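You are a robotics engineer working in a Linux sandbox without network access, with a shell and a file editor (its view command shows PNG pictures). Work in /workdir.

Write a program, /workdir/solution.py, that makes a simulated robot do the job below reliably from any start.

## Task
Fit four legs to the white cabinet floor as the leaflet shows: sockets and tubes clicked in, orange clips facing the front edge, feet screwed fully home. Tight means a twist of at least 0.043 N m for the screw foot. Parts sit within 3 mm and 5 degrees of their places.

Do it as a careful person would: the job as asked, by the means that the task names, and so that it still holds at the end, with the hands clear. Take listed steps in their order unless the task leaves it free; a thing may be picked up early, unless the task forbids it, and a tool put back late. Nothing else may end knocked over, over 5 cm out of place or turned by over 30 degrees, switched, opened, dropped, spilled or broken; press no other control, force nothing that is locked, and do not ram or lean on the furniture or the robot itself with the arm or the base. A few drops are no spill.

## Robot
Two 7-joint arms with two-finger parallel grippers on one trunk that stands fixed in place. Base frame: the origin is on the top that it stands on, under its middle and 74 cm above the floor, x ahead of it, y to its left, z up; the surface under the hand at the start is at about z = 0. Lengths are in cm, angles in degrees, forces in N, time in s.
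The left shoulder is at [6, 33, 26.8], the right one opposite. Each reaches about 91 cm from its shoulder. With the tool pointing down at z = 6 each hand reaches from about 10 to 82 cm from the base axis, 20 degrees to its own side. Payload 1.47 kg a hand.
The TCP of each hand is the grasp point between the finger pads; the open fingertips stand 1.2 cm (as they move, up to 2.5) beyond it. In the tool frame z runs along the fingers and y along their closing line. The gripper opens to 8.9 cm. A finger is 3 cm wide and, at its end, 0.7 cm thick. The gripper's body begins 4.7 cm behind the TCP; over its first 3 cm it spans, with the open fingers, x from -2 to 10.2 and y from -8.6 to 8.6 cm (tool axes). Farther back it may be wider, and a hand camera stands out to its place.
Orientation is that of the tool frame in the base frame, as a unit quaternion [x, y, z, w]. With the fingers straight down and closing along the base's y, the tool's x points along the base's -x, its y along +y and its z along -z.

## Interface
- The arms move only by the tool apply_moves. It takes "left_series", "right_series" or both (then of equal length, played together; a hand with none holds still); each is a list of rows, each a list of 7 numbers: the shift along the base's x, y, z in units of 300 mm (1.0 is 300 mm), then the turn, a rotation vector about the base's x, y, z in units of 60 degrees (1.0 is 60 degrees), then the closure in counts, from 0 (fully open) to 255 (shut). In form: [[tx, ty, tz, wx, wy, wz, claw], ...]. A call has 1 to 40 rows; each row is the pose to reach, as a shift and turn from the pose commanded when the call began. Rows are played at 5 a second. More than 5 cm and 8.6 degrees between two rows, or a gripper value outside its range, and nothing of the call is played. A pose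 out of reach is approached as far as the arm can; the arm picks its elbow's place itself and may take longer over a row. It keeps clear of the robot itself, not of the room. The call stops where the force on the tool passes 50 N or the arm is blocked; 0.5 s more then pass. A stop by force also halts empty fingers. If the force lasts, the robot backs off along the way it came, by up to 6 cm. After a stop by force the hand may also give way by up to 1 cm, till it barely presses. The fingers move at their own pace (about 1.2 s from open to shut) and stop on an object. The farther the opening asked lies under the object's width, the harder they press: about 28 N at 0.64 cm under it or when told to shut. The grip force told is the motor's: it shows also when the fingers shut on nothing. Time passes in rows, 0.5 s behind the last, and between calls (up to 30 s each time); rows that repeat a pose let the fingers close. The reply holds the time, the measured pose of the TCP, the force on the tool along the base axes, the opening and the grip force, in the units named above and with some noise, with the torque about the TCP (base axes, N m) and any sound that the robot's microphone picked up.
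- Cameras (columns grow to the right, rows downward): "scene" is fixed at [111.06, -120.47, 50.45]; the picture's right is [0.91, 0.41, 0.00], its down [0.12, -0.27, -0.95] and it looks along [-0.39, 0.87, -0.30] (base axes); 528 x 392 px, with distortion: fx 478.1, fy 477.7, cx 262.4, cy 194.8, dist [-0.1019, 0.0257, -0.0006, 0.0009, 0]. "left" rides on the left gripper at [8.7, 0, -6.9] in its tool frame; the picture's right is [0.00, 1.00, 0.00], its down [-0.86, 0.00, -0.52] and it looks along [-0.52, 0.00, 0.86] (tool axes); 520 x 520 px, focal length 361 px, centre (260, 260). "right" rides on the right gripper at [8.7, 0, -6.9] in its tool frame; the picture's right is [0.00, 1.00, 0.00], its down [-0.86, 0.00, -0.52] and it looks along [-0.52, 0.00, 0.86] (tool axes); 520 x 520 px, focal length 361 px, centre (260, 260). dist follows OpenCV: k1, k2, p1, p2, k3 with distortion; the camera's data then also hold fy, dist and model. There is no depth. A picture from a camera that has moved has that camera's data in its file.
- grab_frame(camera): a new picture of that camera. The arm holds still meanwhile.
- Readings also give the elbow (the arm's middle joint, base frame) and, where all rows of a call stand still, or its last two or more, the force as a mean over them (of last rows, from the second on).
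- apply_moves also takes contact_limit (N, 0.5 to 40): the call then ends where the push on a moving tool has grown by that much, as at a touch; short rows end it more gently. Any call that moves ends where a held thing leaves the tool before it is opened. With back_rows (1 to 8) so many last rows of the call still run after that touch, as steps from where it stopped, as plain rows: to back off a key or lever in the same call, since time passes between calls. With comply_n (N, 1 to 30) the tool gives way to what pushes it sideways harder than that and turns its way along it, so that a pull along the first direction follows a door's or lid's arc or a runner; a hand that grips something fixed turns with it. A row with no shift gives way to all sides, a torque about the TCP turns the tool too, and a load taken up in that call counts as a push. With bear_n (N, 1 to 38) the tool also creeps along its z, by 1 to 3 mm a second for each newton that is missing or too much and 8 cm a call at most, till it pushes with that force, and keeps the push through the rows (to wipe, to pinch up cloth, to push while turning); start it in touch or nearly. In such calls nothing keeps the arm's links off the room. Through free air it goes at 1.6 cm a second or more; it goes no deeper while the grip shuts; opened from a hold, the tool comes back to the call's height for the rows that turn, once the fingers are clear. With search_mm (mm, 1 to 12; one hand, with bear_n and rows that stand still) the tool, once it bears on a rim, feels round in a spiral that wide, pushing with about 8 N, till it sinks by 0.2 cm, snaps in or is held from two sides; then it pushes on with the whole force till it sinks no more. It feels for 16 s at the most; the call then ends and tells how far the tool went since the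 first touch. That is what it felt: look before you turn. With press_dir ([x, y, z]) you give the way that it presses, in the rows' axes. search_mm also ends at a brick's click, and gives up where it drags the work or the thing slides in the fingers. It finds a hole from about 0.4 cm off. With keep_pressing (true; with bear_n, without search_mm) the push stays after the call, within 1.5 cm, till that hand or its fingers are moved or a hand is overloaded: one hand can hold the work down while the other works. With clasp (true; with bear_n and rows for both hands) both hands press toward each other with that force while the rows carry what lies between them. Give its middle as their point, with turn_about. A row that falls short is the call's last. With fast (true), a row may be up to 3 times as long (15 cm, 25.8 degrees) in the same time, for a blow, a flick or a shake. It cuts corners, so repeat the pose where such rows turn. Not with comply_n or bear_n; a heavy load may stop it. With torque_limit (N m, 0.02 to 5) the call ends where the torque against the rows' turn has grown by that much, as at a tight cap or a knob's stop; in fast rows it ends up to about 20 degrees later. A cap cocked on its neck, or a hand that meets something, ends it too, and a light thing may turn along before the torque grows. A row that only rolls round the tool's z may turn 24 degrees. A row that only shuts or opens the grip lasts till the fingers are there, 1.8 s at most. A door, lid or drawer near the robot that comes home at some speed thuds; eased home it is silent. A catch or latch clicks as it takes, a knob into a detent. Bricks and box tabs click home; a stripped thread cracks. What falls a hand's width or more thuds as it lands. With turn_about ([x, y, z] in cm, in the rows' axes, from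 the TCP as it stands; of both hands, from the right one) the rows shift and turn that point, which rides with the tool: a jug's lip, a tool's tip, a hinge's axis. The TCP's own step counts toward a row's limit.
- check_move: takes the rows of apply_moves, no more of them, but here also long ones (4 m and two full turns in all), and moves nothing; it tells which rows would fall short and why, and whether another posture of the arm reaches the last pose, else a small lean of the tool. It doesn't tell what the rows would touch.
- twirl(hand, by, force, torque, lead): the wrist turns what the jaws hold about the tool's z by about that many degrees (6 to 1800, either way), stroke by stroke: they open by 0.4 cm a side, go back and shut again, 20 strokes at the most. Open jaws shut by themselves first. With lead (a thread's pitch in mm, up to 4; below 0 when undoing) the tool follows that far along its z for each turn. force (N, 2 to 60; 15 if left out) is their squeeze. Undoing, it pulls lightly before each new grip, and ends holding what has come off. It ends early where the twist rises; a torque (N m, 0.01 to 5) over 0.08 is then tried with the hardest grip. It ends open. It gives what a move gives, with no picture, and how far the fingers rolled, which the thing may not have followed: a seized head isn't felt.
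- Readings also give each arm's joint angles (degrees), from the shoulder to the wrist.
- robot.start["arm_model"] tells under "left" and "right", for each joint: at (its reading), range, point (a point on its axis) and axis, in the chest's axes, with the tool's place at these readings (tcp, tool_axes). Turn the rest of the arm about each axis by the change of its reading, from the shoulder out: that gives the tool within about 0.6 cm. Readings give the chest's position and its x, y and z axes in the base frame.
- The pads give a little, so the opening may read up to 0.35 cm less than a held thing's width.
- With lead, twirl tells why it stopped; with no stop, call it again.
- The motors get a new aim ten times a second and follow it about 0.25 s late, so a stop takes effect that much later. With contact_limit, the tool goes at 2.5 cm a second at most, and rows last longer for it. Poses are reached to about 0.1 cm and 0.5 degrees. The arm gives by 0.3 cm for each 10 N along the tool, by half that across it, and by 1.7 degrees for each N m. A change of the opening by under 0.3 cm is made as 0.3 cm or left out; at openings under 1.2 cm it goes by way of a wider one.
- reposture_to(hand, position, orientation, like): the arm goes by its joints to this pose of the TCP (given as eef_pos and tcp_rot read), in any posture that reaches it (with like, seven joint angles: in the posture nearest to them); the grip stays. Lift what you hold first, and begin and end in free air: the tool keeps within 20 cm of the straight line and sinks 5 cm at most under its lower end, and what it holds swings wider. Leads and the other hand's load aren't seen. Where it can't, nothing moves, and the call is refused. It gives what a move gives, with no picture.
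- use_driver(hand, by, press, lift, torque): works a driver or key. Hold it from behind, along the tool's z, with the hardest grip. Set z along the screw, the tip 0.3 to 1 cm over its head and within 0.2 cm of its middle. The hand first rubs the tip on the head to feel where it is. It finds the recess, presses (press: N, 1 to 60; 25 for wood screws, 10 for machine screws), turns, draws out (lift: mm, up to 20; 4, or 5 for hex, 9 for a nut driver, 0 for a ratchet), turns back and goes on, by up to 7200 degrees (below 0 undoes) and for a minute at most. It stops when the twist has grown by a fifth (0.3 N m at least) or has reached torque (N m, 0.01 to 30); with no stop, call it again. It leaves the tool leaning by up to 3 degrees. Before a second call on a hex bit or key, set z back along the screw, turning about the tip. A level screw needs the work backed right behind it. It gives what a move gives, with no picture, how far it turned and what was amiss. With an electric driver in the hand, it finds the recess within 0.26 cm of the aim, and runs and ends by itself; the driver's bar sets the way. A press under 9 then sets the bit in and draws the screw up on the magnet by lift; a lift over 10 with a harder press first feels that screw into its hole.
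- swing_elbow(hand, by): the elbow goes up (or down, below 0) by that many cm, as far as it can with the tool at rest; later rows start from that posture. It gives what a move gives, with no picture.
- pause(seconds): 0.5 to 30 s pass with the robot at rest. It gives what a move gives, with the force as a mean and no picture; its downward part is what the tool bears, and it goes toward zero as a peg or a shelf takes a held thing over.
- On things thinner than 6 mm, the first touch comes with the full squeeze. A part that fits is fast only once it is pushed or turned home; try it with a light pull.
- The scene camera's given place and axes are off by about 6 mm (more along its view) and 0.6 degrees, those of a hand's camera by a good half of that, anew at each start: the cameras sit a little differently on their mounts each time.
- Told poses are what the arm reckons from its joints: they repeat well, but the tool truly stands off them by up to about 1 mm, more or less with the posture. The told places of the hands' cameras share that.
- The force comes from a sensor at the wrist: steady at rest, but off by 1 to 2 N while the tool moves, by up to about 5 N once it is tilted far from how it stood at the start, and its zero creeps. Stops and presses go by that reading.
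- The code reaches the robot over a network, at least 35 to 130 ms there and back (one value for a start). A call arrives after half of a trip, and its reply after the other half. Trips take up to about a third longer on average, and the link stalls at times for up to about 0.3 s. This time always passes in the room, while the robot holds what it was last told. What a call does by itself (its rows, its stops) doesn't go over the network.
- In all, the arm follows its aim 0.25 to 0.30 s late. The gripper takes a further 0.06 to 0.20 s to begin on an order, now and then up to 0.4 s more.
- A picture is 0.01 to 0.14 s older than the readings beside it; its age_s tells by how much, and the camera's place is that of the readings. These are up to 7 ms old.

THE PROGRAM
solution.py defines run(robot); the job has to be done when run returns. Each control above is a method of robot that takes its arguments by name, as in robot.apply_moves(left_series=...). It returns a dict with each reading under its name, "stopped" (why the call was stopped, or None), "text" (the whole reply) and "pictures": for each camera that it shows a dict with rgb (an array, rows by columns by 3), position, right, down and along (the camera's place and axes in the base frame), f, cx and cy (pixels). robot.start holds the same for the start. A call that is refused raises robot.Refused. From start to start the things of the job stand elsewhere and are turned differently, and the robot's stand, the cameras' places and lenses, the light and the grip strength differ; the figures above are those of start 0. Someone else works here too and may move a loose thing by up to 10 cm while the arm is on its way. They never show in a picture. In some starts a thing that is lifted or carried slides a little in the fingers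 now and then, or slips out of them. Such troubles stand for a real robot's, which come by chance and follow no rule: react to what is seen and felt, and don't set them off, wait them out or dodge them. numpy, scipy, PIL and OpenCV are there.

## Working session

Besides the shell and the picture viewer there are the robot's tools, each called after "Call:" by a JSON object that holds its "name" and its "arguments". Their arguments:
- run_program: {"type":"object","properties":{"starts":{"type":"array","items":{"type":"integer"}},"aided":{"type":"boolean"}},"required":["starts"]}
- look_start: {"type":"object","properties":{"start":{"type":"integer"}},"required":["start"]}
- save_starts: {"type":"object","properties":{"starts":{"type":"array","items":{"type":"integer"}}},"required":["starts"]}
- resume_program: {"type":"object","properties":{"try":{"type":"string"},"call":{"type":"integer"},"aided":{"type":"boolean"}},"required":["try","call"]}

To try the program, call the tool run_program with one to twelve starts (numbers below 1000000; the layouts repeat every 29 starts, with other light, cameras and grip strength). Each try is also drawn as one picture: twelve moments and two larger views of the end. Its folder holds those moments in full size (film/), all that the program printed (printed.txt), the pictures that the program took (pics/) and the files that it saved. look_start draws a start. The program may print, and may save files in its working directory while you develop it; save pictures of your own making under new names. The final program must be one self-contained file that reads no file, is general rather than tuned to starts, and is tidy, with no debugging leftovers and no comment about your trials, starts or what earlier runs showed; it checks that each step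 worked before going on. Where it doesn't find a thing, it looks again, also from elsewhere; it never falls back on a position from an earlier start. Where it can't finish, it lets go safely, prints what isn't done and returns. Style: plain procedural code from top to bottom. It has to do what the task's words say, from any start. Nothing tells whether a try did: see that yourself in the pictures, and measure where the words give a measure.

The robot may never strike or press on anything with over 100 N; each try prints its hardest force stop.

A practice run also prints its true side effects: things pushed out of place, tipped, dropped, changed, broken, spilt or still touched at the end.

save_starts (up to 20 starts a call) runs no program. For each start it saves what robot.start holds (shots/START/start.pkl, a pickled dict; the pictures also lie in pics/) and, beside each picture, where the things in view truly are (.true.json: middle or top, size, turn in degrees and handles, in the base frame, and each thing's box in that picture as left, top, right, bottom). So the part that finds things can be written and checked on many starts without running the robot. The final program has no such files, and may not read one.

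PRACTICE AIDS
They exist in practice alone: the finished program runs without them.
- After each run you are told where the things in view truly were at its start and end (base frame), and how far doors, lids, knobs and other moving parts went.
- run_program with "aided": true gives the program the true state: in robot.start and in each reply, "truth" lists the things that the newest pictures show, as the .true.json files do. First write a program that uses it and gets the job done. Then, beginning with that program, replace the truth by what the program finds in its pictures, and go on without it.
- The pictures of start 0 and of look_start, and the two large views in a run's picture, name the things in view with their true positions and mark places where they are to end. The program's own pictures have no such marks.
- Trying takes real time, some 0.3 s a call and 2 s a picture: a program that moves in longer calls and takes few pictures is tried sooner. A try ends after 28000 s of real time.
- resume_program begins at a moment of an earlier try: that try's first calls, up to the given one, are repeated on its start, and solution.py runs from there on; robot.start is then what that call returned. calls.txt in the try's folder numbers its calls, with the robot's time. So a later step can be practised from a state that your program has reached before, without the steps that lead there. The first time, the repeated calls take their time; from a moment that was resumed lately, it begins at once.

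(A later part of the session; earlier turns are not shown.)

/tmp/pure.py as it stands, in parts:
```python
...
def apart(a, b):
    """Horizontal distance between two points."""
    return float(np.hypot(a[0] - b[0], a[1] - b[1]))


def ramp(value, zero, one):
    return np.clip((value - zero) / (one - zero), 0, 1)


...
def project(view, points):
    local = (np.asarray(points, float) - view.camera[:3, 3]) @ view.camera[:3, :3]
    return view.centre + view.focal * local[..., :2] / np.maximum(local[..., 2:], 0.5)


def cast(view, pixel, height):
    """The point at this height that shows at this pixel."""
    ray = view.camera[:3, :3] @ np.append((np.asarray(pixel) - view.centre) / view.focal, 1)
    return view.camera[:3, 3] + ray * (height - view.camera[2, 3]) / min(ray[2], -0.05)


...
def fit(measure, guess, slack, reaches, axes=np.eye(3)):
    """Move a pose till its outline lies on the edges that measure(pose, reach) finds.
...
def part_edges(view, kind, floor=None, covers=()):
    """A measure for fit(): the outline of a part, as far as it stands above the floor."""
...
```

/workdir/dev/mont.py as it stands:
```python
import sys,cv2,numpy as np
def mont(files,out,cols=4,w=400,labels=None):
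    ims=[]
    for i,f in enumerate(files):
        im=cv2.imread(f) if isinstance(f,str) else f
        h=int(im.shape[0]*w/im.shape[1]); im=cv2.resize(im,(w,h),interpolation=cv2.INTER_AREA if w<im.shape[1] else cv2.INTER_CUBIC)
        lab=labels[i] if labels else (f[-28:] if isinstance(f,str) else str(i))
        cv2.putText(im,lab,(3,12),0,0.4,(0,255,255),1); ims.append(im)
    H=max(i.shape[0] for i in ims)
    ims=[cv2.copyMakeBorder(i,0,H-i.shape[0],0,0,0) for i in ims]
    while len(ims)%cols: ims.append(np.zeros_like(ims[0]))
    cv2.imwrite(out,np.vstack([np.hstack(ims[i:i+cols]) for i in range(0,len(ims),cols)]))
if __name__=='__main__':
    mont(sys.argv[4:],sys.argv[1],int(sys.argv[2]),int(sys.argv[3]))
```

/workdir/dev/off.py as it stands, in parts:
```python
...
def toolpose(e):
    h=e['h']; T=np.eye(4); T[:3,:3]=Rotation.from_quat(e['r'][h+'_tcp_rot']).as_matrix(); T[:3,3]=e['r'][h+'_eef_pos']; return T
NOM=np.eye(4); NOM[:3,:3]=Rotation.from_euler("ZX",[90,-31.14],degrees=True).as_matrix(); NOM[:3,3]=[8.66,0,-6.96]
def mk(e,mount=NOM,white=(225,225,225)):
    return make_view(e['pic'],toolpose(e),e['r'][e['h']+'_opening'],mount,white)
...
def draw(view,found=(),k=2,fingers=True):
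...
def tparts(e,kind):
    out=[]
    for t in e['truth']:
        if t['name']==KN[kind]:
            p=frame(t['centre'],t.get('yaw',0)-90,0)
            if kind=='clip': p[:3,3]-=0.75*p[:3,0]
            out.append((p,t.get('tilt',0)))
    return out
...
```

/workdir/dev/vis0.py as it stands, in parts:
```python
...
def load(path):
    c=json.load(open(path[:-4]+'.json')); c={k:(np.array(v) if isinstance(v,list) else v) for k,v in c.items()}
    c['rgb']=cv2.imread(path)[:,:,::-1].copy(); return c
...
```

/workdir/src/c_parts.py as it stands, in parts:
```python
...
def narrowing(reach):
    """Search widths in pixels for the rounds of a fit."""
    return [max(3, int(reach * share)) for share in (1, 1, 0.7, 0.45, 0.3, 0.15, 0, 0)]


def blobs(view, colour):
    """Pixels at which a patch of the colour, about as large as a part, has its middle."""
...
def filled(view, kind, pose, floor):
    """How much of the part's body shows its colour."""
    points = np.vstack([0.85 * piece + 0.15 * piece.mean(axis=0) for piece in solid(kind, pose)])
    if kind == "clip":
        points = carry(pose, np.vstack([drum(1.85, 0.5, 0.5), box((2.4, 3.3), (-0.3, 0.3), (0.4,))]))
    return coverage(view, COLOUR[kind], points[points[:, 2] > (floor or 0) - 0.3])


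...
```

Call:
{"name": "run_program", "arguments": {"starts": [7,2,15], "aided": true}}

```text
start 7: the program crashed; ended at 240 s after 161 calls; force stops 0; side effects: none; picture: runs/015_start7/film.png
truly, at the start (base frame, cm): cabinet floor panel middle [55.7, -9.8, 0.9], turned -2.0 degrees; toe kick clip middle [65.5, -40.6, 2.9], turned -170.0 degrees; toe kick clip middle [67.8, 17.8, 2.9], turned -10.0 degrees; leg socket middle [58.7, -47.0, 3.2], turned 100.0 degrees; leg tube middle [51.3, -48.3, 4.7], turned 100.0 degrees; screw foot middle [43.7, -49.6, 2.9], turned 100.0 degrees; leg socket middle [59.5, 15.6, 3.2], turned 80.0 degrees; leg tube middle [52.1, 16.9, 4.7], turned 80.0 degrees; screw foot middle [44.5, 18.2, 2.9], turned 80.0 degrees; leg socket middle [57.2, -38.3, 3.2], turned 100.0 degrees; leg tube middle [49.8, -39.6, 4.7], turned 100.0 degrees; screw foot middle [42.2, -40.9, 2.9], turned 100.0 degrees; leg socket middle [61.0, 24.3, 3.2], turned 80.0 degrees; leg tube middle [53.7, 25.6, 4.7], turned 80.0 degrees; screw foot middle [46.1, 26.9, 2.9], turned 80.0 degrees; leg leaflet middle [22.7, -0.9, 13.3], turned 86.0 degrees
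truly, at the end (base frame, cm): cabinet floor panel middle [55.7, -9.8, 0.9], turned -2.0 degrees; toe kick clip middle [65.5, -40.6, 2.9], turned -170.0 degrees; toe kick clip middle [67.8, 17.9, 2.9], turned -10.0 degrees; leg socket middle [69.9, -1.8, 2.8], turned 136.0 degrees; leg tube middle [51.3, -48.3, 4.7], turned 100.0 degrees; screw foot middle [43.7, -49.6, 2.9], turned 100.0 degrees; leg socket middle [41.9, -0.9, 2.8], turned 56.0 degrees; leg tube middle [52.1, 16.9, 4.7], turned 80.0 degrees; screw foot middle [44.5, 18.2, 2.9], turned 80.0 degrees; leg socket middle [69.4, -18.7, 2.8], turned 119.0 degrees; leg tube middle [49.8, -39.6, 4.7], turned 100.0 degrees; screw foot middle [42.2, -40.9, 2.9], turned 100.0 degrees; leg socket middle [41.4, -17.8, 2.8], turned 34.0 degrees; leg tube middle [53.7, 25.6, 4.7], turned 80.0 degrees; screw foot middle [46.1, 26.9, 2.9], turned 80.0 degrees; right leg board middle [56.3, 20.6, 1.1], turned 80.0 degrees
Setback: the left arm fell short of its aim.
Setback: the right arm fell short of its aim.
Setback: the right arm fell short of its aim.
Stopped: the right arm fell short of its aim.
Traceback (most recent call last):
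  File "solution.py", line 1022, in run
    try: _run(_Proxy(robot))
         ~~~~^^^^^^^^^^^^^^^
  File "solution.py", line 953, in run
    park(job, job.working)
    ~~~~^^^^^^^^^^^^^^^^^^
  File "solution.py", line 568, in park
    move(job, hand, tool_frame(place, outward(job, hand, place)))
    ~~~~^^^^^^^^^^^^^^^^^^^^^^^^^^^^^^^^^^^^^^^^^^^^^^^^^^^^^^^^^
  File "solution.py", line 526, in move
    raise Setback(f"the {hand} arm fell short of its aim")
<run_path>.Setback: the right arm fell short of its aim

start 2: the program ran to its end; ended at 4033 s after 3569 calls; force stops 0; side effects: none; picture: runs/015_start2/film.png
truly, at the start (base frame, cm): cabinet floor panel middle [54.9, -20.1, 0.9], turned 88.0 degrees; toe kick clip middle [64.8, -56.7, 2.9], turned 166.0 degrees; toe kick clip middle [64.8, 12.7, 2.9], turned 1.0 degrees; leg socket middle [56.0, -59.8, 3.2], turned 76.0 degrees; leg tube middle [48.8, -58.0, 4.7], turned 76.0 degrees; screw foot middle [41.3, -56.1, 2.9], turned 76.0 degrees; leg socket middle [57.1, 8.8, 3.2], turned 91.0 degrees; leg tube middle [49.6, 8.7, 4.7], turned 91.0 degrees; screw foot middle [41.9, 8.5, 2.9], turned 91.0 degrees; leg socket middle [58.2, -51.3, 3.2], turned 76.0 degrees; leg tube middle [50.9, -49.5, 4.7], turned 76.0 degrees; screw foot middle [43.4, -47.6, 2.9], turned 76.0 degrees; leg socket middle [56.9, 17.6, 3.2], turned 91.0 degrees; leg tube middle [49.4, 17.5, 4.7], turned 91.0 degrees; screw foot middle [41.7, 17.3, 2.9], turned 91.0 degrees; left leg board middle [53.2, -54.6, 1.1], turned 76.0 degrees
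truly, at the end (base frame, cm): cabinet floor panel middle [54.7, -19.8, 0.9], turned 88.0 degrees; toe kick clip middle [63.5, -34.1, 5.7], turned 88.0 degrees; toe kick clip middle [63.9, -6.8, 5.7], turned 25.0 degrees; leg socket middle [45.8, -33.6, 2.8], turned -115.0 degrees; leg tube middle [45.8, -33.6, 6.6], turned -113.0 degrees; screw foot middle [45.8, -33.6, 9.8], turned -109.0 degrees; leg socket middle [63.6, -6.1, 2.8], turned 18.0 degrees; leg tube middle [46.6, -5.6, 6.6], turned 77.0 degrees; screw foot middle [41.9, 8.5, 2.9], turned 91.0 degrees; leg socket middle [62.8, -34.1, 2.8], turned 94.0 degrees; leg tube middle [62.8, -34.1, 6.6], turned 94.0 degrees; screw foot middle [62.8, -34.1, 9.8], turned 95.0 degrees; leg socket middle [46.6, -5.6, 2.8], turned 64.0 degrees; leg tube middle [63.6, -6.1, 6.6], turned 13.0 degrees; screw foot middle [63.6, -6.1, 9.8], turned 18.0 degrees; left leg board middle [53.2, -54.6, 1.1], turned 76.0 degrees
Setback: the left arm fell short of its aim.
Setback: the right arm fell short of its aim.
Setback: the right arm fell short of its aim.
Setback: the right arm fell short of its aim.
Setback: the right arm fell short of its aim.
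Setback: the left arm fell short of its aim.
Setback: the left arm fell short of its aim.
Stopped: the leg's place is not where it was.

start 15: the program ran to its end; ended at 500 s after 324 calls; force stops 0; side effects: none; picture: runs/015_start15/film.png
truly, at the start (base frame, cm): cabinet floor panel middle [53.2, -6.8, 0.9], turned -88.0 degrees; toe kick clip middle [64.7, -48.1, 2.9], turned 160.0 degrees; toe kick clip middle [66.7, 22.3, 2.9], turned -1.0 degrees; leg socket middle [55.7, -50.4, 3.2], turned 70.0 degrees; leg tube middle [48.6, -47.8, 4.7], turned 70.0 degrees; screw foot middle [41.3, -45.3, 2.9], turned 70.0 degrees; leg socket middle [58.8, 18.7, 3.2], turned 89.0 degrees; leg tube middle [51.3, 18.8, 4.7], turned 89.0 degrees; screw foot middle [43.6, 18.9, 2.9], turned 89.0 degrees; leg socket middle [58.6, -42.1, 3.2], turned 70.0 degrees; leg tube middle [51.5, -39.6, 4.7], turned 70.0 degrees; screw foot middle [44.3, -37.0, 2.9], turned 70.0 degrees; leg socket middle [58.9, 27.5, 3.2], turned 89.0 degrees; leg tube middle [51.4, 27.6, 4.7], turned 89.0 degrees; screw foot middle [39.1, 34.1, 2.5], turned 84.0 degrees; leg leaflet middle [22.8, -2.3, 13.3], turned 83.0 degrees
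truly, at the end (base frame, cm): cabinet floor panel middle [53.2, -6.8, 0.9], turned -88.0 degrees; toe kick clip middle [44.4, -21.1, 5.7], turned -87.0 degrees; toe kick clip middle [66.6, 22.3, 2.9], turned -1.0 degrees; leg socket middle [45.1, -21.1, 2.8], turned 107.0 degrees; leg tube middle [45.1, -21.1, 6.6], turned 107.0 degrees; screw foot middle [41.3, -45.3, 2.9], turned 70.0 degrees; leg socket middle [61.3, 7.4, 2.8], turned 80.0 degrees; leg tube middle [61.3, 7.4, 6.6], turned 82.0 degrees; screw foot middle [43.6, 18.9, 2.9], turned 89.0 degrees; leg socket middle [62.1, -20.6, 2.8], turned 92.0 degrees; leg tube middle [62.1, -20.6, 6.6], turned 91.0 degrees; screw foot middle [44.3, -37.0, 2.9], turned 70.0 degrees; leg socket middle [44.3, 6.9, 2.8], turned 65.0 degrees; leg tube middle [44.3, 6.9, 6.6], turned 70.0 degrees; screw foot middle [39.1, 34.1, 2.5], turned 84.0 degrees; left leg board middle [53.3, -44.9, 1.1], turned 70.0 degrees
Setback: the right arm fell short of its aim.
Setback: the right arm fell short of its aim.
Setback: the left arm fell short of its aim.
Setback: the left arm fell short of its aim.
Setback: the left arm fell short of its aim.
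Setback: the left arm fell short of its aim.
Setback: the right arm fell short of its aim.
Setback: the right arm fell short of its aim.
Setback: the clip is no longer where it was.
Setback: the clip is no longer where it was.
Setback: the clip is no longer where it was.
Setback: the clip is no longer where it was.
Setback: the clip is no longer where it was.
Stopped: the clip could not be fitted.
```

```bash
cd /workdir; grep -n -B6 '!!' runs/015_start15/dbg.txt | cut -c1-220 | head -60; grep -n -A22 'screw ' runs/015_start2/dbg.txt | cut -c1-200 | head -60; grep share runs/015*/dbg.txt
```

```text
11-  54   83.9      . r 14 {'bear_n': 5, 'comply_n': 1} [45.17, -21.08, 5.96] F [0.1, 0.0, 4.3] M [0.09, -0.02, -0.01] o 4.07 q7 1.6  []
12-  55   87.3      . r 8 {'bear_n': 12, 'comply_n': 1} [45.2, -21.09, 5.59] F [-0.3, -1.3, 11.9] M [0.08, 0.0, 0.01] o 4.07 q7 1.1  []
13-  56   89.6      . r 8 {'bear_n': 18, 'comply_n': 1} [45.15, -21.07, 5.47] F [-0.1, -0.9, 16.9] M [0.1, -0.02, 0.02] o 4.07 q7 1.5  []
14-  57   91.9      . r 8 {'bear_n': 22, 'comply_n': 1} [45.14, -21.12, 4.95] F [0.2, -0.7, 20.5] M [0.17, 0.05, 0.01] o 4.07 q7 1.8  ['heard: snap']
15-  57   94.1 ok insert ['right', 'socket', 1]
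16-  58   96.0 ok fit_part ['socket', 1]
17:  62  101.0 !! search the right arm fell short of its aim
--
25-  83  124.6      . r 14 {'bear_n': 5, 'comply_n': 1} [62.09, -20.66, 5.91] F [-0.3, -0.3, 4.4] M [0.07, 0.07, 0.0] o 4.05 q7 2.4  []
26-  84  128.1      . r 8 {'bear_n': 12, 'comply_n': 1} [62.09, -20.65, 5.52] F [-0.4, -0.9, 9.8] M [0.1, 0.05, 0.0] o 4.05 q7 2.6  []
27-  85  130.3      . r 8 {'bear_n': 18, 'comply_n': 1} [62.1, -20.65, 5.39] F [-0.4, -0.3, 17.0] M [0.1, 0.05, 0.01] o 4.05 q7 2.5  []
28-  86  132.6      . r 8 {'bear_n': 22, 'comply_n': 1} [62.09, -20.66, 4.96] F [-0.4, -1.7, 21.7] M [0.17, 0.12, 0.11] o 4.05 q7 2.5  ['heard: snap']
29-  86  134.9 ok insert ['right', 'socket', 3]
30-  87  136.5 ok fit_part ['socket', 3]
31:  91  141.9 !! search the right arm fell short of its aim
--
39- 111  165.7      . l 14 {'bear_n': 5, 'comply_n': 1} [44.37, 6.87, 5.82] F [-0.3, 0.8, 5.4] M [0.02, 0.04, -0.01] o 4.05 q7 0.5  []
40- 112  169.1      . l 8 {'bear_n': 12, 'comply_n': 1} [44.43, 6.91, 5.49] F [-1.1, -0.8, 9.7] M [-0.02, 0.01, 0.0] o 4.05 q7 -0.2  []
41- 113  171.4      . l 8 {'bear_n': 18, 'comply_n': 1} [44.4, 6.9, 5.37] F [-1.0, 0.3, 17.7] M [0.02, 0.03, -0.01] o 4.05 q7 0.0  []
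42- 114  173.7      . l 8 {'bear_n': 22, 'comply_n': 1} [44.4, 6.9, 4.92] F [-0.4, 0.8, 20.8] M [-0.01, 0.04, -0.05] o 4.05 q7 -0.1  ['heard: snap']
43- 114  175.9 ok insert ['left', 'socket', 0]
44- 115  177.6 ok fit_part ['socket', 0]
45: 119  182.7 !! search the left arm fell short of its aim
--
53- 139  204.6      . l 14 {'bear_n': 5, 'comply_n': 1} [61.36, 7.4, 5.85] F [0.1, 0.4, 4.8] M [-0.03, -0.04, -0.01] o 3.96 q7 -1.5  []
54- 140  208.0      . l 8 {'bear_n': 12, 'comply_n': 1} [61.36, 7.4, 5.51] F [0.0, 0.1, 10.8] M [-0.05, -0.01, -0.02] o 3.96 q7 -1.6  []
55- 141  210.3      . l 8 {'bear_n': 18, 'comply_n': 1} [61.39, 7.42, 5.37] F [1.3, -0.2, 15.7] M [-0.08, -0.05, 0.0] o 3.96 q7 -1.8  []
56- 142  212.5      . l 8 {'bear_n': 22, 'comply_n': 1} [61.37, 7.4, 4.98] F [2.0, -0.3, 19.7] M [-0.06, 0.09, 0.0] o 3.96 q7 -1.4  ['heard: snap']
57- 142  214.8 ok insert ['left', 'socket', 2]
58- 143  216.7 ok fit_part ['socket', 2]
59: 147  221.9 !! search the left arm fell short of its aim
--
67- 165  241.7      . l 14 {'bear_n': 5, 'comply_n': 1} [44.38, 6.89, 12.0] F [0.3, 0.3, -0.2] M [-0.05, 0.03, -0.01] o 3.08 q7 0.3  []
68- 166  245.2      . l 14 {'bear_n': 5, 'comply_n': 1} [44.39, 6.87, 11.12] F [0.2, 0.8, 5.1] M [-0.03, -0.02, -0.01] o 3.08 q7 0.6  []
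69- 167  248.6      . l 8 {'bear_n': 12, 'comply_n': 1} [44.44, 6.85, 11.11] F [0.6, 0.3, 10.8] M [-0.03, -0.08, -0.01] o 3.08 q7 0.6  []
70- 168  250.9      . l 8 {'bear_n': 18, 'comply_n': 1} [44.42, 6.88, 10.99] F [0.3, 0.4, 16.7] M [-0.03, -0.18, -0.02] o 3.08 q7 0.4  ['heard: snap']
71- 168  253.2 ok insert ['left', 'tube', 0]
72- 169  254.9 ok fit_part ['tube', 0]
73: 173  259.6 !! search the left arm fell short of its aim
--
80- 189  276.3   leg 2 [61.29  7.44] local [0.   0.01] err [-0.01  0.04] panel err [-0.04  0.01] -0.5 [53.2, -6.8, 0.9] -88.0
81- 195  281.6      . l 14 {'bear_n': 5, 'comply_n': 1} [61.39, 7.41, 9.91] F [-1.7, 1.2, 4.7] M [0.08, 0.14, -0.01] o 3.12 q7 -0.8  []
82- 196  285.0      . l 8 {'bear_n': 12, 'comply_n': 1} [61.37, 7.38, 9.89] F [-1.7, 1.3, 12.1] M [0.08, 0.17, 0.0] o 3.12 q7 -0.5  []
83- 197  287.3      . l 8 {'bear_n': 18, 'comply_n': 1} [61.34, 7.41, 9.79] F [-0.4, 0.2, 15.9] M [0.02, 0.12, -0.01] o 3.12 q7 -0.6  ['heard: snap']
84- 197  289.6 ok insert ['left', 'tube', 2]
85- 198  291.3 ok fit_part ['tube', 2]
86: 202  296.3 !! search the left arm fell short of its aim
--
94- 225  322.8      . r 14 {'bear_n': 5, 'comply_n': 1} [45.22, -21.07, 10.98] F [1.0, -0.9, -0.6] M [0.14, 0.15, 0.0] o 3.21 q7 -0.4  []
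95- 226  326.3      . r 14 {'bear_n': 5, 'comply_n': 1} [45.26, -21.02, 9.97] F [0.4, -0.8, 3.8] M [0.13, 0.14, 0.0] o 3.21 q7 -0.2  []
96- 227  329.8      . r 8 {'bear_n': 12, 'comply_n': 1} [45.34, -21.02, 9.96] F [-0.6, -1.0, 12.3] M [0.17, 0.18, 0.0] o 3.21 q7 -0.1  []
97- 228  332.1      . r 8 {'bear_n': 18, 'comply_n': 1} [45.24, -21.07, 9.84] F [-1.5, -0.2, 17.6] M [0.15, 0.13, -0.01] o 3.21 q7 -0.2  ['heard: snap']
98- 228  334.3 ok insert ['right', 'tube', 1]
99- 229  336.2 ok fit_part ['tube', 1]
100: 233  341.0 !! search the right arm fell short of its aim
--
108- 251  360.5      . r 14 {'bear_n': 5, 'comply_n': 1} [62.25, -20.65, 10.72] F [0.3, -0.7, -0.1] M [0.11, 0.06, 0.0] o 3.12 q7 1.6  []
109- 252  364.0      . r 14 {'bear_n': 5, 'comply_n': 1} [62.29, -20.65, 9.95] F [0.6, -0.4, 3.7] M [0.13, 0.09, 0.01] o 3.12 q7 1.2  []
110- 253  367.4      . r 8 {'bear_n': 12, 'comply_n': 1} [62.37, -20.64, 9.91] F [-0.5, -0.8, 11.3] M [0.09, 0.11, 0.0] o 3.12 q7 1.3  []
111- 254  369.7      . r 8 {'bear_n': 18, 'comply_n': 1} [62.26, -20.67, 9.82] F [-1.4, -0.9, 17.3] M [0.1, 0.06, 0.03] o 3.12 q7 1.2  ['heard: snap']
151: 341  497.9 screw 244 load 0.000 idle 0.000
152- 345  504.1      . r 13 {'bear_n': 3, 'torque_limit': 0.05} [62.69, -34.05, 13.03] F [-2.2, 1.3, 1.0] M [-0.06, 0.18, 0.0] o 5.12 q7 120.0  []
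153: 345  507.3 screw 488 load 0.000 idle 0.000
154- 349  513.5      . r 13 {'bear_n': 3, 'torque_limit': 0.05} [62.73, -34.11, 12.74] F [-2.0, 0.5, 1.9] M [-0.17, -0.03, 0.01] o 5.07 q7 118.7  []
155: 349  516.8 screw 732 load 0.000 idle 0.000
156- 359  529.4      . r 12 {'bear_n': 3, 'torque_limit': 0.05} [62.72, -34.13, 12.47] F [-1.3, 1.0, 3.0] M [-0.11, -0.01, 0.0] o 5.07 q7 102.6  []
157: 359  532.4 screw 960 load 0.000 idle 0.000
158- 360  532.4      . r 5 {'bear_n': 3, 'torque_limit': 0.03} [62.73, -34.12, 12.45] F [-2.8, 0.2, 3.6] M [-0.15, 0.03, 0.01] o 5.07 q7 117.9  []
159: 360  534.0 screw 976 load 0.000 idle 0.000
160- 370  547.0      . r 29 {'bear_n': 3, 'torque_limit': 0.03} [62.72, -34.1, 12.26] F [-0.5, 0.4, 1.3] M [-0.11, -0.01, -0.03] o 5.04 q7 -34.0 stopped in row 22 (right hand): the torque grew by the 
161: 376  559.5 screw 1060 load -0.022 idle 0.000
162- 377  559.5      . r 29 {'bear_n': 3, 'torque_limit': 0.03} [62.72, -34.1, 12.26] F [-0.5, 0.8, 0.3] M [-0.14, -0.04, -0.04] o 5.04 q7 -32.7 stopped in row 2 (right hand): the torque grew by the a
163: 383  566.9 screw 1062 load -0.025 idle 0.000
164- 384  566.9      . r 29 {'bear_n': 3, 'torque_limit': 0.03} [62.72, -34.1, 12.26] F [-0.4, 1.1, 0.8] M [-0.16, -0.02, -0.03] o 5.04 q7 -31.5 stopped in row 2 (right hand): the torque grew by the a
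165: 390  574.3 screw 1063 load -0.013 idle 0.000
166- 391  574.3      . r 29 {'bear_n': 3, 'torque_limit': 0.03} [62.71, -34.1, 12.26] F [-0.3, 1.0, 0.5] M [-0.14, -0.01, -0.03] o 5.04 q7 -29.9 stopped in row 2 (right hand): the torque grew by the a
167: 397  581.8 screw 1065 load -0.027 idle 0.000
168- 398  581.8      . r 29 {'bear_n': 3, 'torque_limit': 0.03} [62.72, -34.09, 12.26] F [0.0, 0.5, 0.8] M [-0.11, 0.04, -0.03] o 5.04 q7 -27.8 stopped in row 3 (right hand): the torque grew by the am
169: 404  589.3 screw 1067 load -0.018 idle 0.000
170- 405  589.3      . r 29 {'bear_n': 3, 'torque_limit': 0.03} [62.71, -34.09, 12.26] F [0.0, 0.6, 0.6] M [-0.11, 0.02, -0.03] o 5.04 q7 -27.5 stopped in row 2 (right hand): the torque grew by the am
171: 411  596.6 screw 1068 load -0.018 idle 0.000
172- 412  596.6      . r 29 {'bear_n': 3, 'torque_limit': 0.03} [62.71, -34.09, 12.26] F [-0.1, 0.4, 0.5] M [-0.09, 0.01, -0.04] o 5.04 q7 -26.9 stopped in row 2 (right hand): the torque grew by the a
173: 418  604.2 screw 1068 load -0.033 idle 0.000
174- 419  604.2      . r 29 {'bear_n': 3, 'torque_limit': 0.03} [62.71, -34.09, 12.25] F [-0.4, 0.7, 0.4] M [-0.12, -0.03, -0.04] o 5.04 q7 -26.4 stopped in row 2 (right hand): the torque grew by the 
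175: 425  611.7 screw 1069 load -0.028 idle 0.000
176- 426  611.7      . r 29 {'bear_n': 3, 'torque_limit': 0.03} [62.71, -34.09, 12.25] F [0.2, 0.8, 0.5] M [-0.13, 0.05, -0.04] o 5.04 q7 -25.8 stopped in row 2 (right hand): the torque grew by the am
177: 432  619.2 screw 1070 load -0.022 idle 0.000
178- 433  619.2      . r 29 {'bear_n': 3, 'torque_limit': 0.03} [62.71, -34.09, 12.25] F [-0.4, 0.7, 0.4] M [-0.11, -0.04, -0.05] o 5.04 q7 -25.5 stopped in row 2 (right hand): the torque grew by the 
179: 439  626.6 screw 1070 load -0.028 idle 0.000
180- 440  626.6      . r 29 {'bear_n': 3, 'torque_limit': 0.03} [62.71, -34.09, 12.25] F [0.3, 0.5, 0.7] M [-0.11, 0.03, 0.04] o 5.04 q7 -25.0 stopped in row 2 (right hand): the torque grew by the amo
181: 446  634.0 screw 1070 load 0.020 idle 0.000
182: 453  641.4 screw 1073 load 0.047 idle 0.000
183: 460  648.7 screw 1076 load 0.042 idle 0.000
184: 467  656.1 screw 1079 load 0.055 idle 0.000
185: 474  663.6 screw 1082 load 0.067 idle 0.000
186- 475  665.0 ok screw_home ['right', 0]
187- 477  666.2   leg 0 [ 62.66 -34.12] local [-0.02  0.  ] err [-0.04 -0.02] panel err [-0.02 -0.04] -0.0 [54.7, -19.8, 0.9] 88.0
188- 477  666.2   clip turn -0.6 true 0.0 [ 62.65 -34.07   5.7 ]
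189- 477  666.2 ok face_clip ['right', 0]
190- 480  670.4   found foot z36 [('[ 41.16 -56.16   2.66]', 0, 0, 0.77, '[-0.14 -0.06 -0.24]')]
191- 480  670.4 ok search ['right', 'foot']
192- 483  674.7   found foot z14 [('[ 41.24 -56.13   2.88]', 0, 0, 0.96, '[-0.06 -0.03 -0.02]')]
193- 485  675.8   found foot z9 [('[ 41.25 -56.15   2.9 ]', 0, 0, 0.93, '[-0.05 -0.05 -0.  ]')]
194- 489  682.5 ok take ['right', 'foot', 2]
195- 492  685.4   held foot [ 0.01 -0.    2.95] lean 0.1 err [-0.03 -0.04  0.05] true tilt 0 
196- 492  685.4   leg 2 [ 45.69 -33.54] local [0. 0.] err [-0.01 -0.04] panel err [-0.02 -0.05] -0.0 [54.7, -19.8, 0.9] 88.0
197- 498  690.2      . r 14 {'bear_n': 5, 'comply_n': 1} [45.65, -33.58, 13.94] F [-0.6, 0.8, 2.5] M [-0.07, 0.04, 0.01] o 5.12 q7 -0.6  []
198- 498  693.6 ok insert ['right', 'foot', 2]
199- 499  695.0 ok fit_part ['foot', 2]
200- 502  698.9      . r 13 {'bear_n': 3, 'torque_limit': 0.05} [45.72, -33.6, 13.57] F [1.0, 1.0, 0.0] M [-0.16, 0.07, 0.01] o 5.04 q7 120.8  []
201: 502  702.1 screw 244 load 0.000 idle 0.000
202- 506  708.1      . r 13 {'bear_n': 3, 'torque_limit': 0.05} [45.7, -33.62, 13.31] F [0.3, 1.4, 2.5] M [-0.07, -0.06, -0.01] o 5.04 q7 120.3  []
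203: 506  711.8 screw 488 load 0.000 idle 0.000
204- 510  717.8      . r 13 {'bear_n': 3, 'torque_limit': 0.05} [45.7, -33.61, 12.94] F [-0.8, 0.3, 2.8] M [-0.1, 0.01, 0.01] o 5.07 q7 121.3  []
205: 510  721.0 screw 733 load 0.000 idle 0.000
206- 520  733.6      . r 12 {'bear_n': 3, 'torque_limit': 0.05} [45.7, -33.63, 12.6] F [0.3, 0.0, 2.6] M [-0.13, 0.06, 0.01] o 5.12 q7 104.8  []
207: 520  736.6 screw 960 load 0.000 idle 0.008
208- 521  736.6      . r 5 {'bear_n': 3, 'torque_limit': 0.03} [45.66, -33.64, 12.58] F [0.4, 0.2, 3.7] M [-0.23, 0.19, 0.02] o 5.12 q7 121.0  []
209: 521  738.2 screw 977 load 0.000 idle 0.008
210- 531  750.7      . r 29 {'bear_n': 3, 'torque_limit': 0.03} [45.73, -33.61, 12.45] F [-0.2, 1.0, 0.5] M [-0.14, -0.04, -0.03] o 5.12 q7 -39.4 stopped in row 22 (right hand): the torque grew by the
runs/015_start15/dbg.txt:  34   58.0 share ('left', 'right', 'left', 'right') [46.4, 40.8, 61.0, 57.4]
runs/015_start2/dbg.txt:  66  101.9 share ('right', 'left', 'right', 'left') [56.8, 69.5, 39.8, 56.0]
runs/015_start7/dbg.txt:  66  103.5 share ('left', 'right', 'left', 'right') [62.1, 65.1, 49.5, 71.2]
```

```bash
cd /workdir; grep 'screw ' runs/015_start2/dbg.txt | awk '{printf "%s:%s ", $4,$6} END{print ""}' | cut -c1-1500; grep -n 'leant' runs/015*/dbg.txt | cut -c1-250 | head -5; sed -n 3,22p runs/015_start7/dbg.txt | cut -c1-220; tail -n 12 runs/015_start15/dbg.txt | cut -c1-220
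```

```text
244:0.000 488:0.000 732:0.000 960:0.000 976:0.000 1060:-0.022 1062:-0.025 1063:-0.013 1065:-0.027 1067:-0.018 1068:-0.018 1068:-0.033 1069:-0.028 1070:-0.022 1070:-0.028 1070:0.020 1073:0.047 1076:0.042 1079:0.055 1082:0.067 244:0.000 488:0.000 733:0.000 960:0.000 977:0.000 1059:-0.022 1061:-0.018 1062:-0.033 1064:-0.013 1065:-0.033 1066:-0.032 1067:-0.025 1068:-0.037 1069:-0.030 1069:-0.028 1070:-0.042 1070:-0.043 1072:-0.048 1072:-0.058 1073:-0.040 1074:-0.060 1075:-0.043 1076:-0.058 1077:-0.038 1078:-0.050 1079:-0.038 1079:-0.050 1080:0.008 1080:-0.047 1082:-0.053 1082:-0.040 1083:-0.047 1083:-0.050 1084:-0.050 1085:-0.025 1086:-0.063 1087:-0.037 1088:-0.047 1089:-0.047 1089:-0.048 1090:-0.052 1092:-0.055 1092:-0.025 1093:-0.042 1094:-0.055 1095:-0.048 1096:-0.048 1096:-0.038 1097:-0.047 1097:-0.053 1098:-0.045 1098:-0.045 1099:-0.042 1100:-0.043 1101:-0.053 1102:-0.040 1103:-0.042 1104:-0.047 1105:-0.038 1105:-0.048 1106:-0.043 1106:-0.038 1107:-0.048 1107:-0.050 1108:-0.043 1109:-0.043 1109:-0.055 1110:-0.045 1111:-0.055 1112:-0.055 1112:-0.040 1113:-0.043 1114:-0.042 1115:-0.037 1115:-0.047 1116:-0.033 1117:-0.052 1117:-0.040 1118:-0.038 1118:-0.048 1119:-0.050 1120:-0.045 1121:-0.062 1122:-0.055 1122:-0.007 1122:-0.015 1123:0.012 1124:-0.047 1124:-0.045 1125:-0.047 1126:-0.047 1127:-0.053 1128:-0.032 1129:-0.045 1129:-0.027 1131:-0.050 1131:-0.028 1131:-0.028 1132:-0.045 1133:-0.040 1134:-0.030 1135:-0.007 1135:-0.023 1136:-0.037 1137:-0.028 1138:-0.042 1139:-0.022 113
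runs/015_start7/dbg.txt:53: 139  205.3      . r 2 {} [69.96, -1.89, 8.45] F [-0.3, -0.2, 0.0] M [0.04, -0.05, 0.01] o 4.03 q7 3.5  ['the right upper arm leant on something, up to 25 N']
runs/015_start7/dbg.txt:54: 140  206.6      . r 2 {'contact_limit': 7} [69.85, -1.77, 6.74] F [0.1, -0.1, -0.4] M [0.02, 0.0, 0.01] o 4.03 q7 3.8  ['the right upper arm leant on something, up to 27 N']
runs/015_start7/dbg.txt:55: 141  207.9      . r 1 {} [69.89, -1.81, 6.61] F [0.0, 0.0, -0.1] M [0.0, -0.01, 0.01] o 4.03 q7 4.0  ['the right upper arm leant on something, up to 29 N']
runs/015_start7/dbg.txt:56: 142  208.8      . r 14 {'bear_n': 5, 'comply_n': 1} [69.88, -1.85, 5.84] F [-0.7, 0.5, 4.5] M [0.0, 0.01, 0.0] o 4.03 q7 4.1  ['the right upper arm leant on something, up to 30 N']
runs/015_start7/dbg.txt:57: 143  212.3      . r 8 {'bear_n': 12, 'comply_n': 1} [69.83, -1.86, 5.49] F [0.1, 0.3, 11.0] M [0.03, 0.0, 0.01] o 4.03 q7 4.3  ['the right upper arm leant on something, up to 19 N']
  38   62.9   found socket z36 [('[61.08 24.18  3.13]', 0, 0, 1.0, '[ 0.08 -0.12 -0.07]'), ('[59.57 15.51  3.17]', 0, 0, 0.99, '[ 0.07 -0.09 -0.03]')]
  38   62.9 ok search ['left', 'socket']
  41   66.2   found socket z13 [('[61.06 24.2   3.22]', 0, 0, 1.0, '[ 0.06 -0.1   0.02]'), ('[59.57 15.51  3.2 ]', 0, 0, 0.95, '[ 0.07 -0.09 -0.  ]')]
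  43   67.4   found socket z9 [('[61.01 24.22  3.23]', 0, 0, 0.98, '[ 0.01 -0.08  0.03]'), ('[59.5  15.54  3.21]', 0, 0, 0.95, '[-0.   -0.06  0.01]')]
  47   73.9 ok take ['left', 'socket', 0]
  50   78.4   held socket [-0.02  0.03  2.27] lean 0.1 err [-0.06  0.08  0.03] true tilt 0 
  50   78.4   leg 0 [ 41.41 -17.9 ] local [ 0. -0.] err  panel err [-0.09  0.06] 0.6 [55.7, -9.8, 0.9] -2.0
  56   83.5      . l 14 {'bear_n': 5, 'comply_n': 1} [41.4, -17.86, 5.88] F [-0.1, 0.5, 5.4] M [0.08, 0.05, 0.01] o 4.07 q7 8.3  []
  57   86.9      . l 8 {'bear_n': 12, 'comply_n': 1} [41.39, -17.85, 5.57] F [-0.9, 0.3, 10.6] M [0.03, 0.05, 0.0] o 4.07 q7 8.3  []
  58   89.1      . l 8 {'bear_n': 18, 'comply_n': 1} [41.35, -17.81, 5.44] F [0.6, 0.0, 16.0] M [0.01, 0.01, 0.01] o 4.07 q7 8.6  []
  59   91.4      . l 8 {'bear_n': 22, 'comply_n': 1} [41.36, -17.87, 4.81] F [-0.6, 0.2, 20.6] M [0.03, 0.0, 0.03] o 4.07 q7 8.6  ['heard: snap']
  59   93.6 ok insert ['left', 'socket', 0]
  60   95.2 ok fit_part ['socket', 0]
  62   96.7      . l 5 {'contact_limit': 15} [41.32, -17.85, 4.81] F [-0.2, 0.9, 0.9] M [0.07, -0.04, 0.06] o 4.07 q7 9.2 stopped in row 2 (left hand): the force on the tool changed by as much as was asked; the commanded
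  66  103.5 share ('left', 'right', 'left', 'right') [62.1, 65.1, 49.5, 71.2]
  68  106.3   found socket z36 [('[59.55 15.51  3.17]', 0, 0, 0.99, '[ 0.05 -0.09 -0.03]')]
  68  106.3 ok search ['left', 'socket']
  71  109.6   found socket z13 [('[59.47 15.55  3.18]', 0, 0, 0.99, '[-0.03 -0.05 -0.02]')]
  73  110.8   found socket z9 [('[59.47 15.52  3.2 ]', 0, 0, 1.0, '[-0.03 -0.08 -0.  ]')]
  77  116.8 ok take ['left', 'socket', 2]
 303  462.1 ok search ['left', 'clip']
 306  467.4   found clip z12 []
 306  467.4 !! take the clip is no longer where it was
 310  474.4   found clip z36 [('[67.   22.93  2.27]', 0, -89, 0.73, '[ 0.39 -0.12 -0.63]')]
 310  474.4 ok search ['left', 'clip']
 313  479.8   found clip z12 []
 313  479.8 !! take the clip is no longer where it was
 317  486.5   found clip z36 [('[66.79 23.01  2.25]', 0, -92, 0.81, '[ 0.18 -0.04 -0.65]')]
 317  486.5 ok search ['left', 'clip']
 320  491.8   found clip z12 []
 320  491.8 !! take the clip is no longer where it was
 322  495.1 !! fit_part the clip could not be fitted
```

```bash
cd /workdir; python3 - <<'E'
exec(open('/workdir/dev/off.py').read())
L=pickle.load(open('runs/015_start15/log.pkl','rb'))
ims=[]
for e in L:
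    if e['n'] in (303,306):
        v=mk(e,e['mount'],e['white']); P=[p for p,_ in tparts(e,'clip') if p[2,3]<4][0]
        print(e['tag'],P[:3,3],v.tool[:3,3],[ (b,cast(v,b,2.2)) for b in blobs(v,'orange')])
        pose,sc=fit(part_edges(v,'clip'),P,[3,3,.5,.3,.3,40],narrowing(8)); print(pose[:3,3],sc,filled(v,'clip',pose,None))
        ims.append(cv2.resize(draw(v,[part_edges(v,'clip')(P,3)]),(640,640)))
        ims.append(cv2.resize(cv2.cvtColor((v.colours['orange']*255).astype(np.uint8),cv2.COLOR_GRAY2BGR),(640,640)))
cv2.imwrite('pics/m1.png',np.vstack([np.hstack(ims[:2]),np.hstack(ims[2:4])]))
E
```

```text
g search overview [66.61 23.05  2.9 ] [49.95 25.01 35.91] [(array([297.5,  89.5]), array([66.9 , 20.65,  2.2 ])), (array([373.5, 517.5]), array([9.45, 8.78, 2.2 ]))]
[66.74 22.99  2.74] 0.7937370071104214 0.9786801934242249
fit_part g take [66.61 23.05  2.9 ] [67.   22.96 12.42] [(array([253.5, 273.5]), array([66.71, 20.45,  2.2 ]))]
[66.68 22.98  2.79] 0.6047975260388944 1.0
```

View /workdir/pics/m1.png

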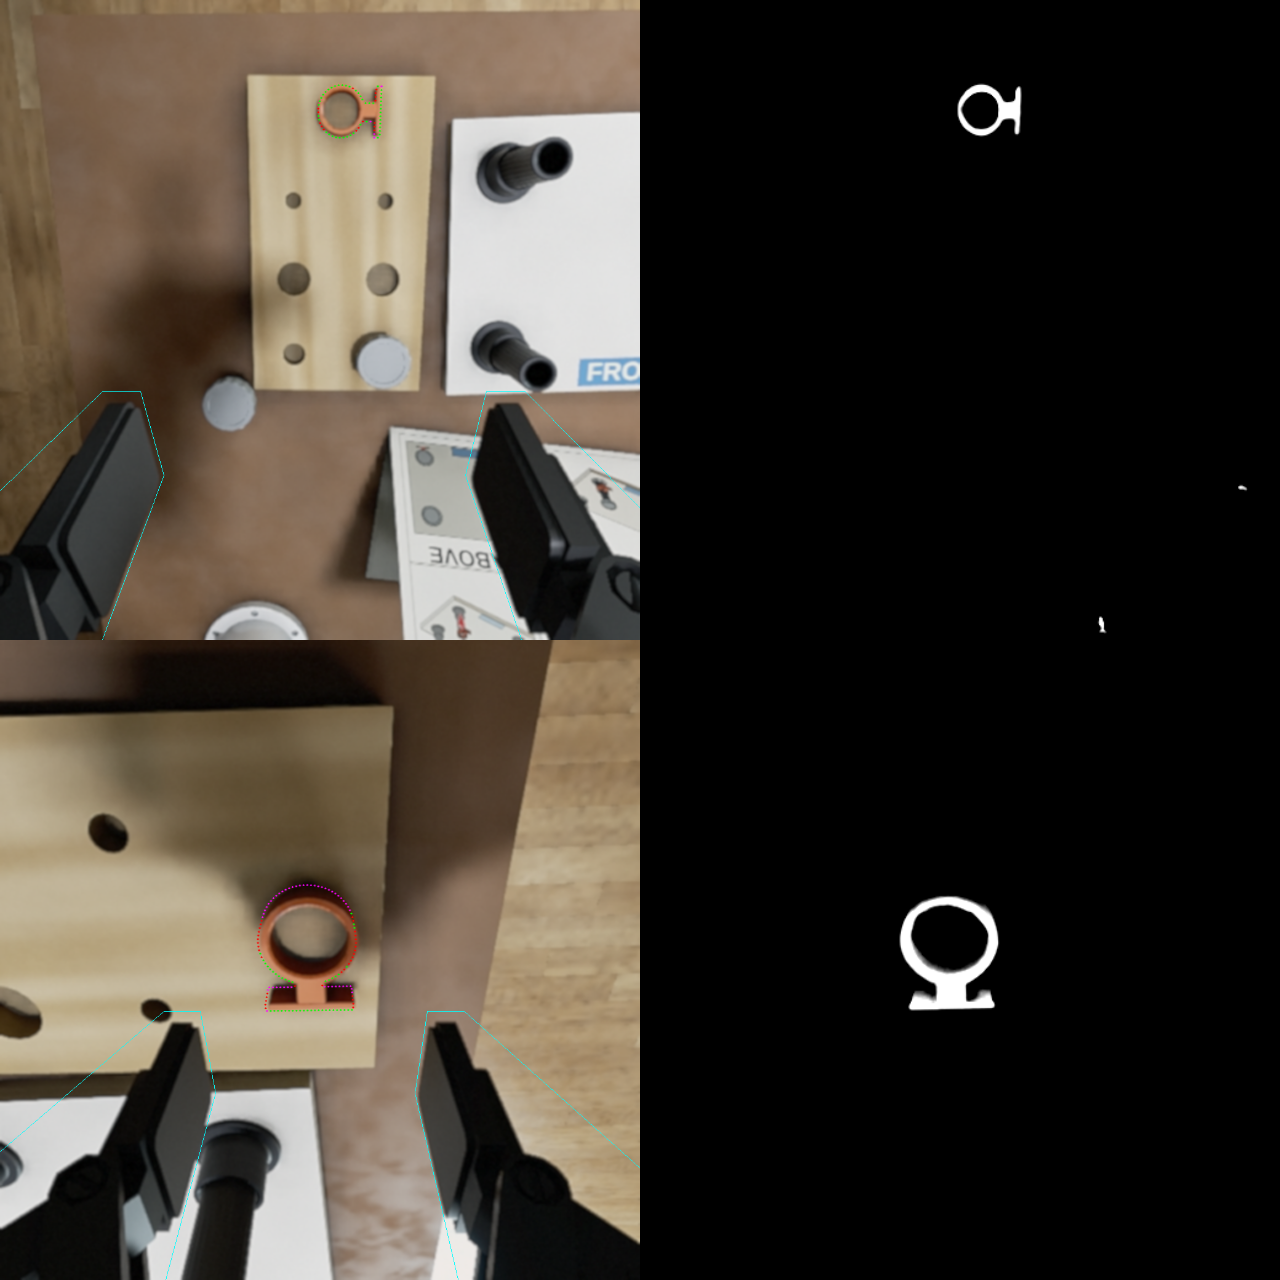

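```bash
cd /workdir; cat dev/t6.py; python3 - <<'E'
exec(open('/workdir/dev/off.py').read())
ims=[]
for f in sorted(glob.glob('runs/01[45]_*/log.pkl'))+sorted(glob.glob('runs/012_*/log.pkl'))[:6]:
    L=pickle.load(open(f,'rb')); k=0
    for e in L:
        v=None
        for p,t in tparts(e,'clip'):
            T=toolpose(e)
            if apart(T[:,3],p[:,3])<3 and 5<T[2,3]-p[2,3]<13 and k<2 and (k==0 or p[2,3]>5):
                v=mk(e,e.get('mount') if e.get('mount') is not None else NOM,e.get('white',(225,225,225))); k+=1
                r,g,b=v.rgb.transpose(2,0,1); ratio=(r-g)/(r+0.05)
                q=project(v,p[:3,3]).astype(int); sl=(slice(max(q[1]-80,0),max(q[1]-80,0)+160),slice(max(q[0]-80,0),max(q[0]-80,0)+160))
                a=np.clip(v.rgb[:,:,::-1]**.75*225,0,255).astype(np.uint8)[sl]
                m=np.dstack([ramp(ratio,.33,.45),v.colours['orange'],ramp(ratio,.33,.45)])[sl]
                ims.append(np.vstack([a,(m*255).astype(np.uint8)]))
print(len(ims)); ims=ims[:16]+[ims[0]*0]*(16-len(ims))
cv2.imwrite('pics/m1.png',np.vstack([np.hstack(ims[:8]),np.hstack(ims[8:])]))
E
```

```text
exec(open('/workdir/dev/off.py').read())
import collections
res=collections.defaultdict(list); bad=[]
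def white(L,h):
    W=[]
    for e in L:
        if e['h']==h and tpanel(e) is not None and len(W)<3:
            v=mk(e); q=project(v,carry(tpanel(e),box(np.linspace(-12,9,8),np.linspace(-17,17,12),(0,)))); q=q[in_sight(v,q)]
            if len(q)>40: W.append(np.percentile(sample(v.rgb,q),75,axis=0)*225)
    return np.median(W,axis=0)
t0=time.time();n=0
for f in sorted(glob.glob(sys.argv[1])):
    L=pickle.load(open(f,'rb')); W={h:white(L,h) for h in ('left','right')}
    for i,e in enumerate(L):
        if e['tag']=='survey' and '013' in f: kinds=SHAPE
        elif e['tag'].startswith('pick'): kinds=[e['tag'][5:]]
        else: continue
        v=mk(e,NOM,W[e['h']])
        for kind in kinds:
            F=find_parts(v,kind); n+=1; T=[p for p,t in tparts(e,kind)]
            for p in T:
                q=project(v,np.vstack(solid(kind,p)))
                if in_sight(v,q).mean()<0.9 or p[2,3]>5: continue
                s=[s for P,s in F if apart(P[:,3],p[:,3])<1.5 and (kind!='clip' or abs(wrap(bearing(P[:,0])-bearing(p[:,0])))<10)]
                res[kind,'true'].append(s[0] if s else 0)
                if not s or s[0]<.55: bad.append((f,i,kind,'miss',s,v,p))
            for P,s in F:
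                if not any(apart(P[:,3],p[:,3])<1.5 for p in T):
                    res[kind,'false'].append(s)
                    if s>.4: bad.append((f,i,kind,'false',s,v,P))
print('sec per call',(time.time()-t0)/n)
for k in sorted(res): print(k,len(res[k]),np.sort(res[k])[:8] if k[1]=='true' else np.sort(res[k])[::-1][:8],'med %.2f'%np.median(res[k]))
ims=[];lab=[]
for f,i,kind,w,s,v,p in bad[::max(1,len(bad)//24)][:24]:
    m=part_edges(v,kind,None if kind=='clip' else 2.2)
    if w=='miss': p,s=fit_loose(v,kind,p)
    ims.append(crop(v,[m(p,3)],p[:3,3],60,3)); lab.append(f'{f[9:16]} {i} {kind} {w} {s:.2f} z{p[2,3]:.1f}')
if ims: mont(ims,'pics/m1.png',6,260,lab)
print(len(bad))
20
```

View /workdir/pics/m1.png

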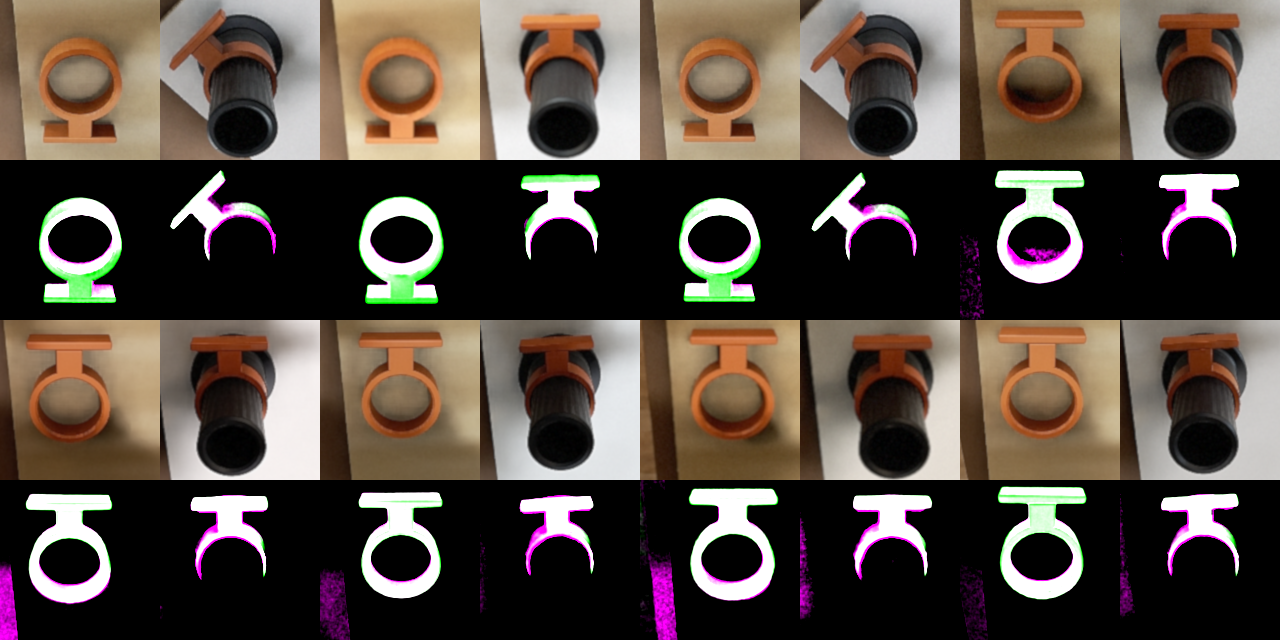

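```bash
cd /workdir; python3 - <<'E'
exec(open('/workdir/dev/off.py').read())
L=pickle.load(open('runs/015_start15/log.pkl','rb'))
e=[e for e in L if e['n']==306][0]; v=mk(e,e['mount'],e['white'])
print(e['white'])
for y in range(192,216,2):
    c=v.rgb[y,250]; print(y,c,e['pic']['rgb'][y,250],'ratio %.2f'%((c[0]-c[1])/(c[0]+.05)),'ratio2 %.2f'%((c[0]-c[1])/(c[0]+.02)))
for y in range(276,300,2):
    c=v.rgb[y,228]; print(y,c,'ratio %.2f'%((c[0]-c[1])/(c[0]+.05)),'ratio2 %.2f'%((c[0]-c[1])/(c[0]+.02)))
E
```

```text
[233.49 241.16 245.83]
192 [0.14 0.1  0.05] [33 24 11] ratio 0.22 ratio2 0.25
194 [0.1  0.06 0.03] [22 15  6] ratio 0.22 ratio2 0.28
196 [0.05 0.03 0.01] [10  6  3] ratio 0.20 ratio2 0.28
198 [0.03 0.01 0.01] [6 3 1] ratio 0.20 ratio2 0.33
200 [0.05 0.02 0.01] [12  4  2] ratio 0.33 ratio2 0.47
202 [0.06 0.01 0.01] [14  3  0] ratio 0.42 ratio2 0.58
204 [0.09 0.02 0.01] [22  5  3] ratio 0.50 ratio2 0.63
206 [0.11 0.02 0.01] [26  6  2] ratio 0.55 ratio2 0.67
208 [0.18 0.05 0.01] [34  3  0] ratio 0.58 ratio2 0.67
210 [0.42 0.17 0.06] [103  45  19] ratio 0.53 ratio2 0.57
212 [0.47 0.18 0.05] [109  42  10] ratio 0.56 ratio2 0.59
214 [0.58 0.34 0.23] [131  74  48] ratio 0.39 ratio2 0.41
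276 [0.6  0.52 0.39] ratio 0.13 ratio2 0.13
278 [0.5  0.44 0.35] ratio 0.10 ratio2 0.11
280 [0.2  0.17 0.12] ratio 0.13 ratio2 0.15
282 [0.13 0.07 0.05] ratio 0.31 ratio2 0.38
284 [0.13 0.03 0.01] ratio 0.58 ratio2 0.70
286 [0.15 0.03 0.01] ratio 0.62 ratio2 0.73
288 [0.17 0.03 0.01] ratio 0.63 ratio2 0.73
290 [0.2  0.04 0.02] ratio 0.64 ratio2 0.73
292 [0.22 0.04 0.01] ratio 0.65 ratio2 0.73
294 [0.3  0.09 0.04] ratio 0.59 ratio2 0.65
296 [0.69 0.38 0.24] ratio 0.42 ratio2 0.44
298 [0.86 0.52 0.34] ratio 0.37 ratio2 0.39
```

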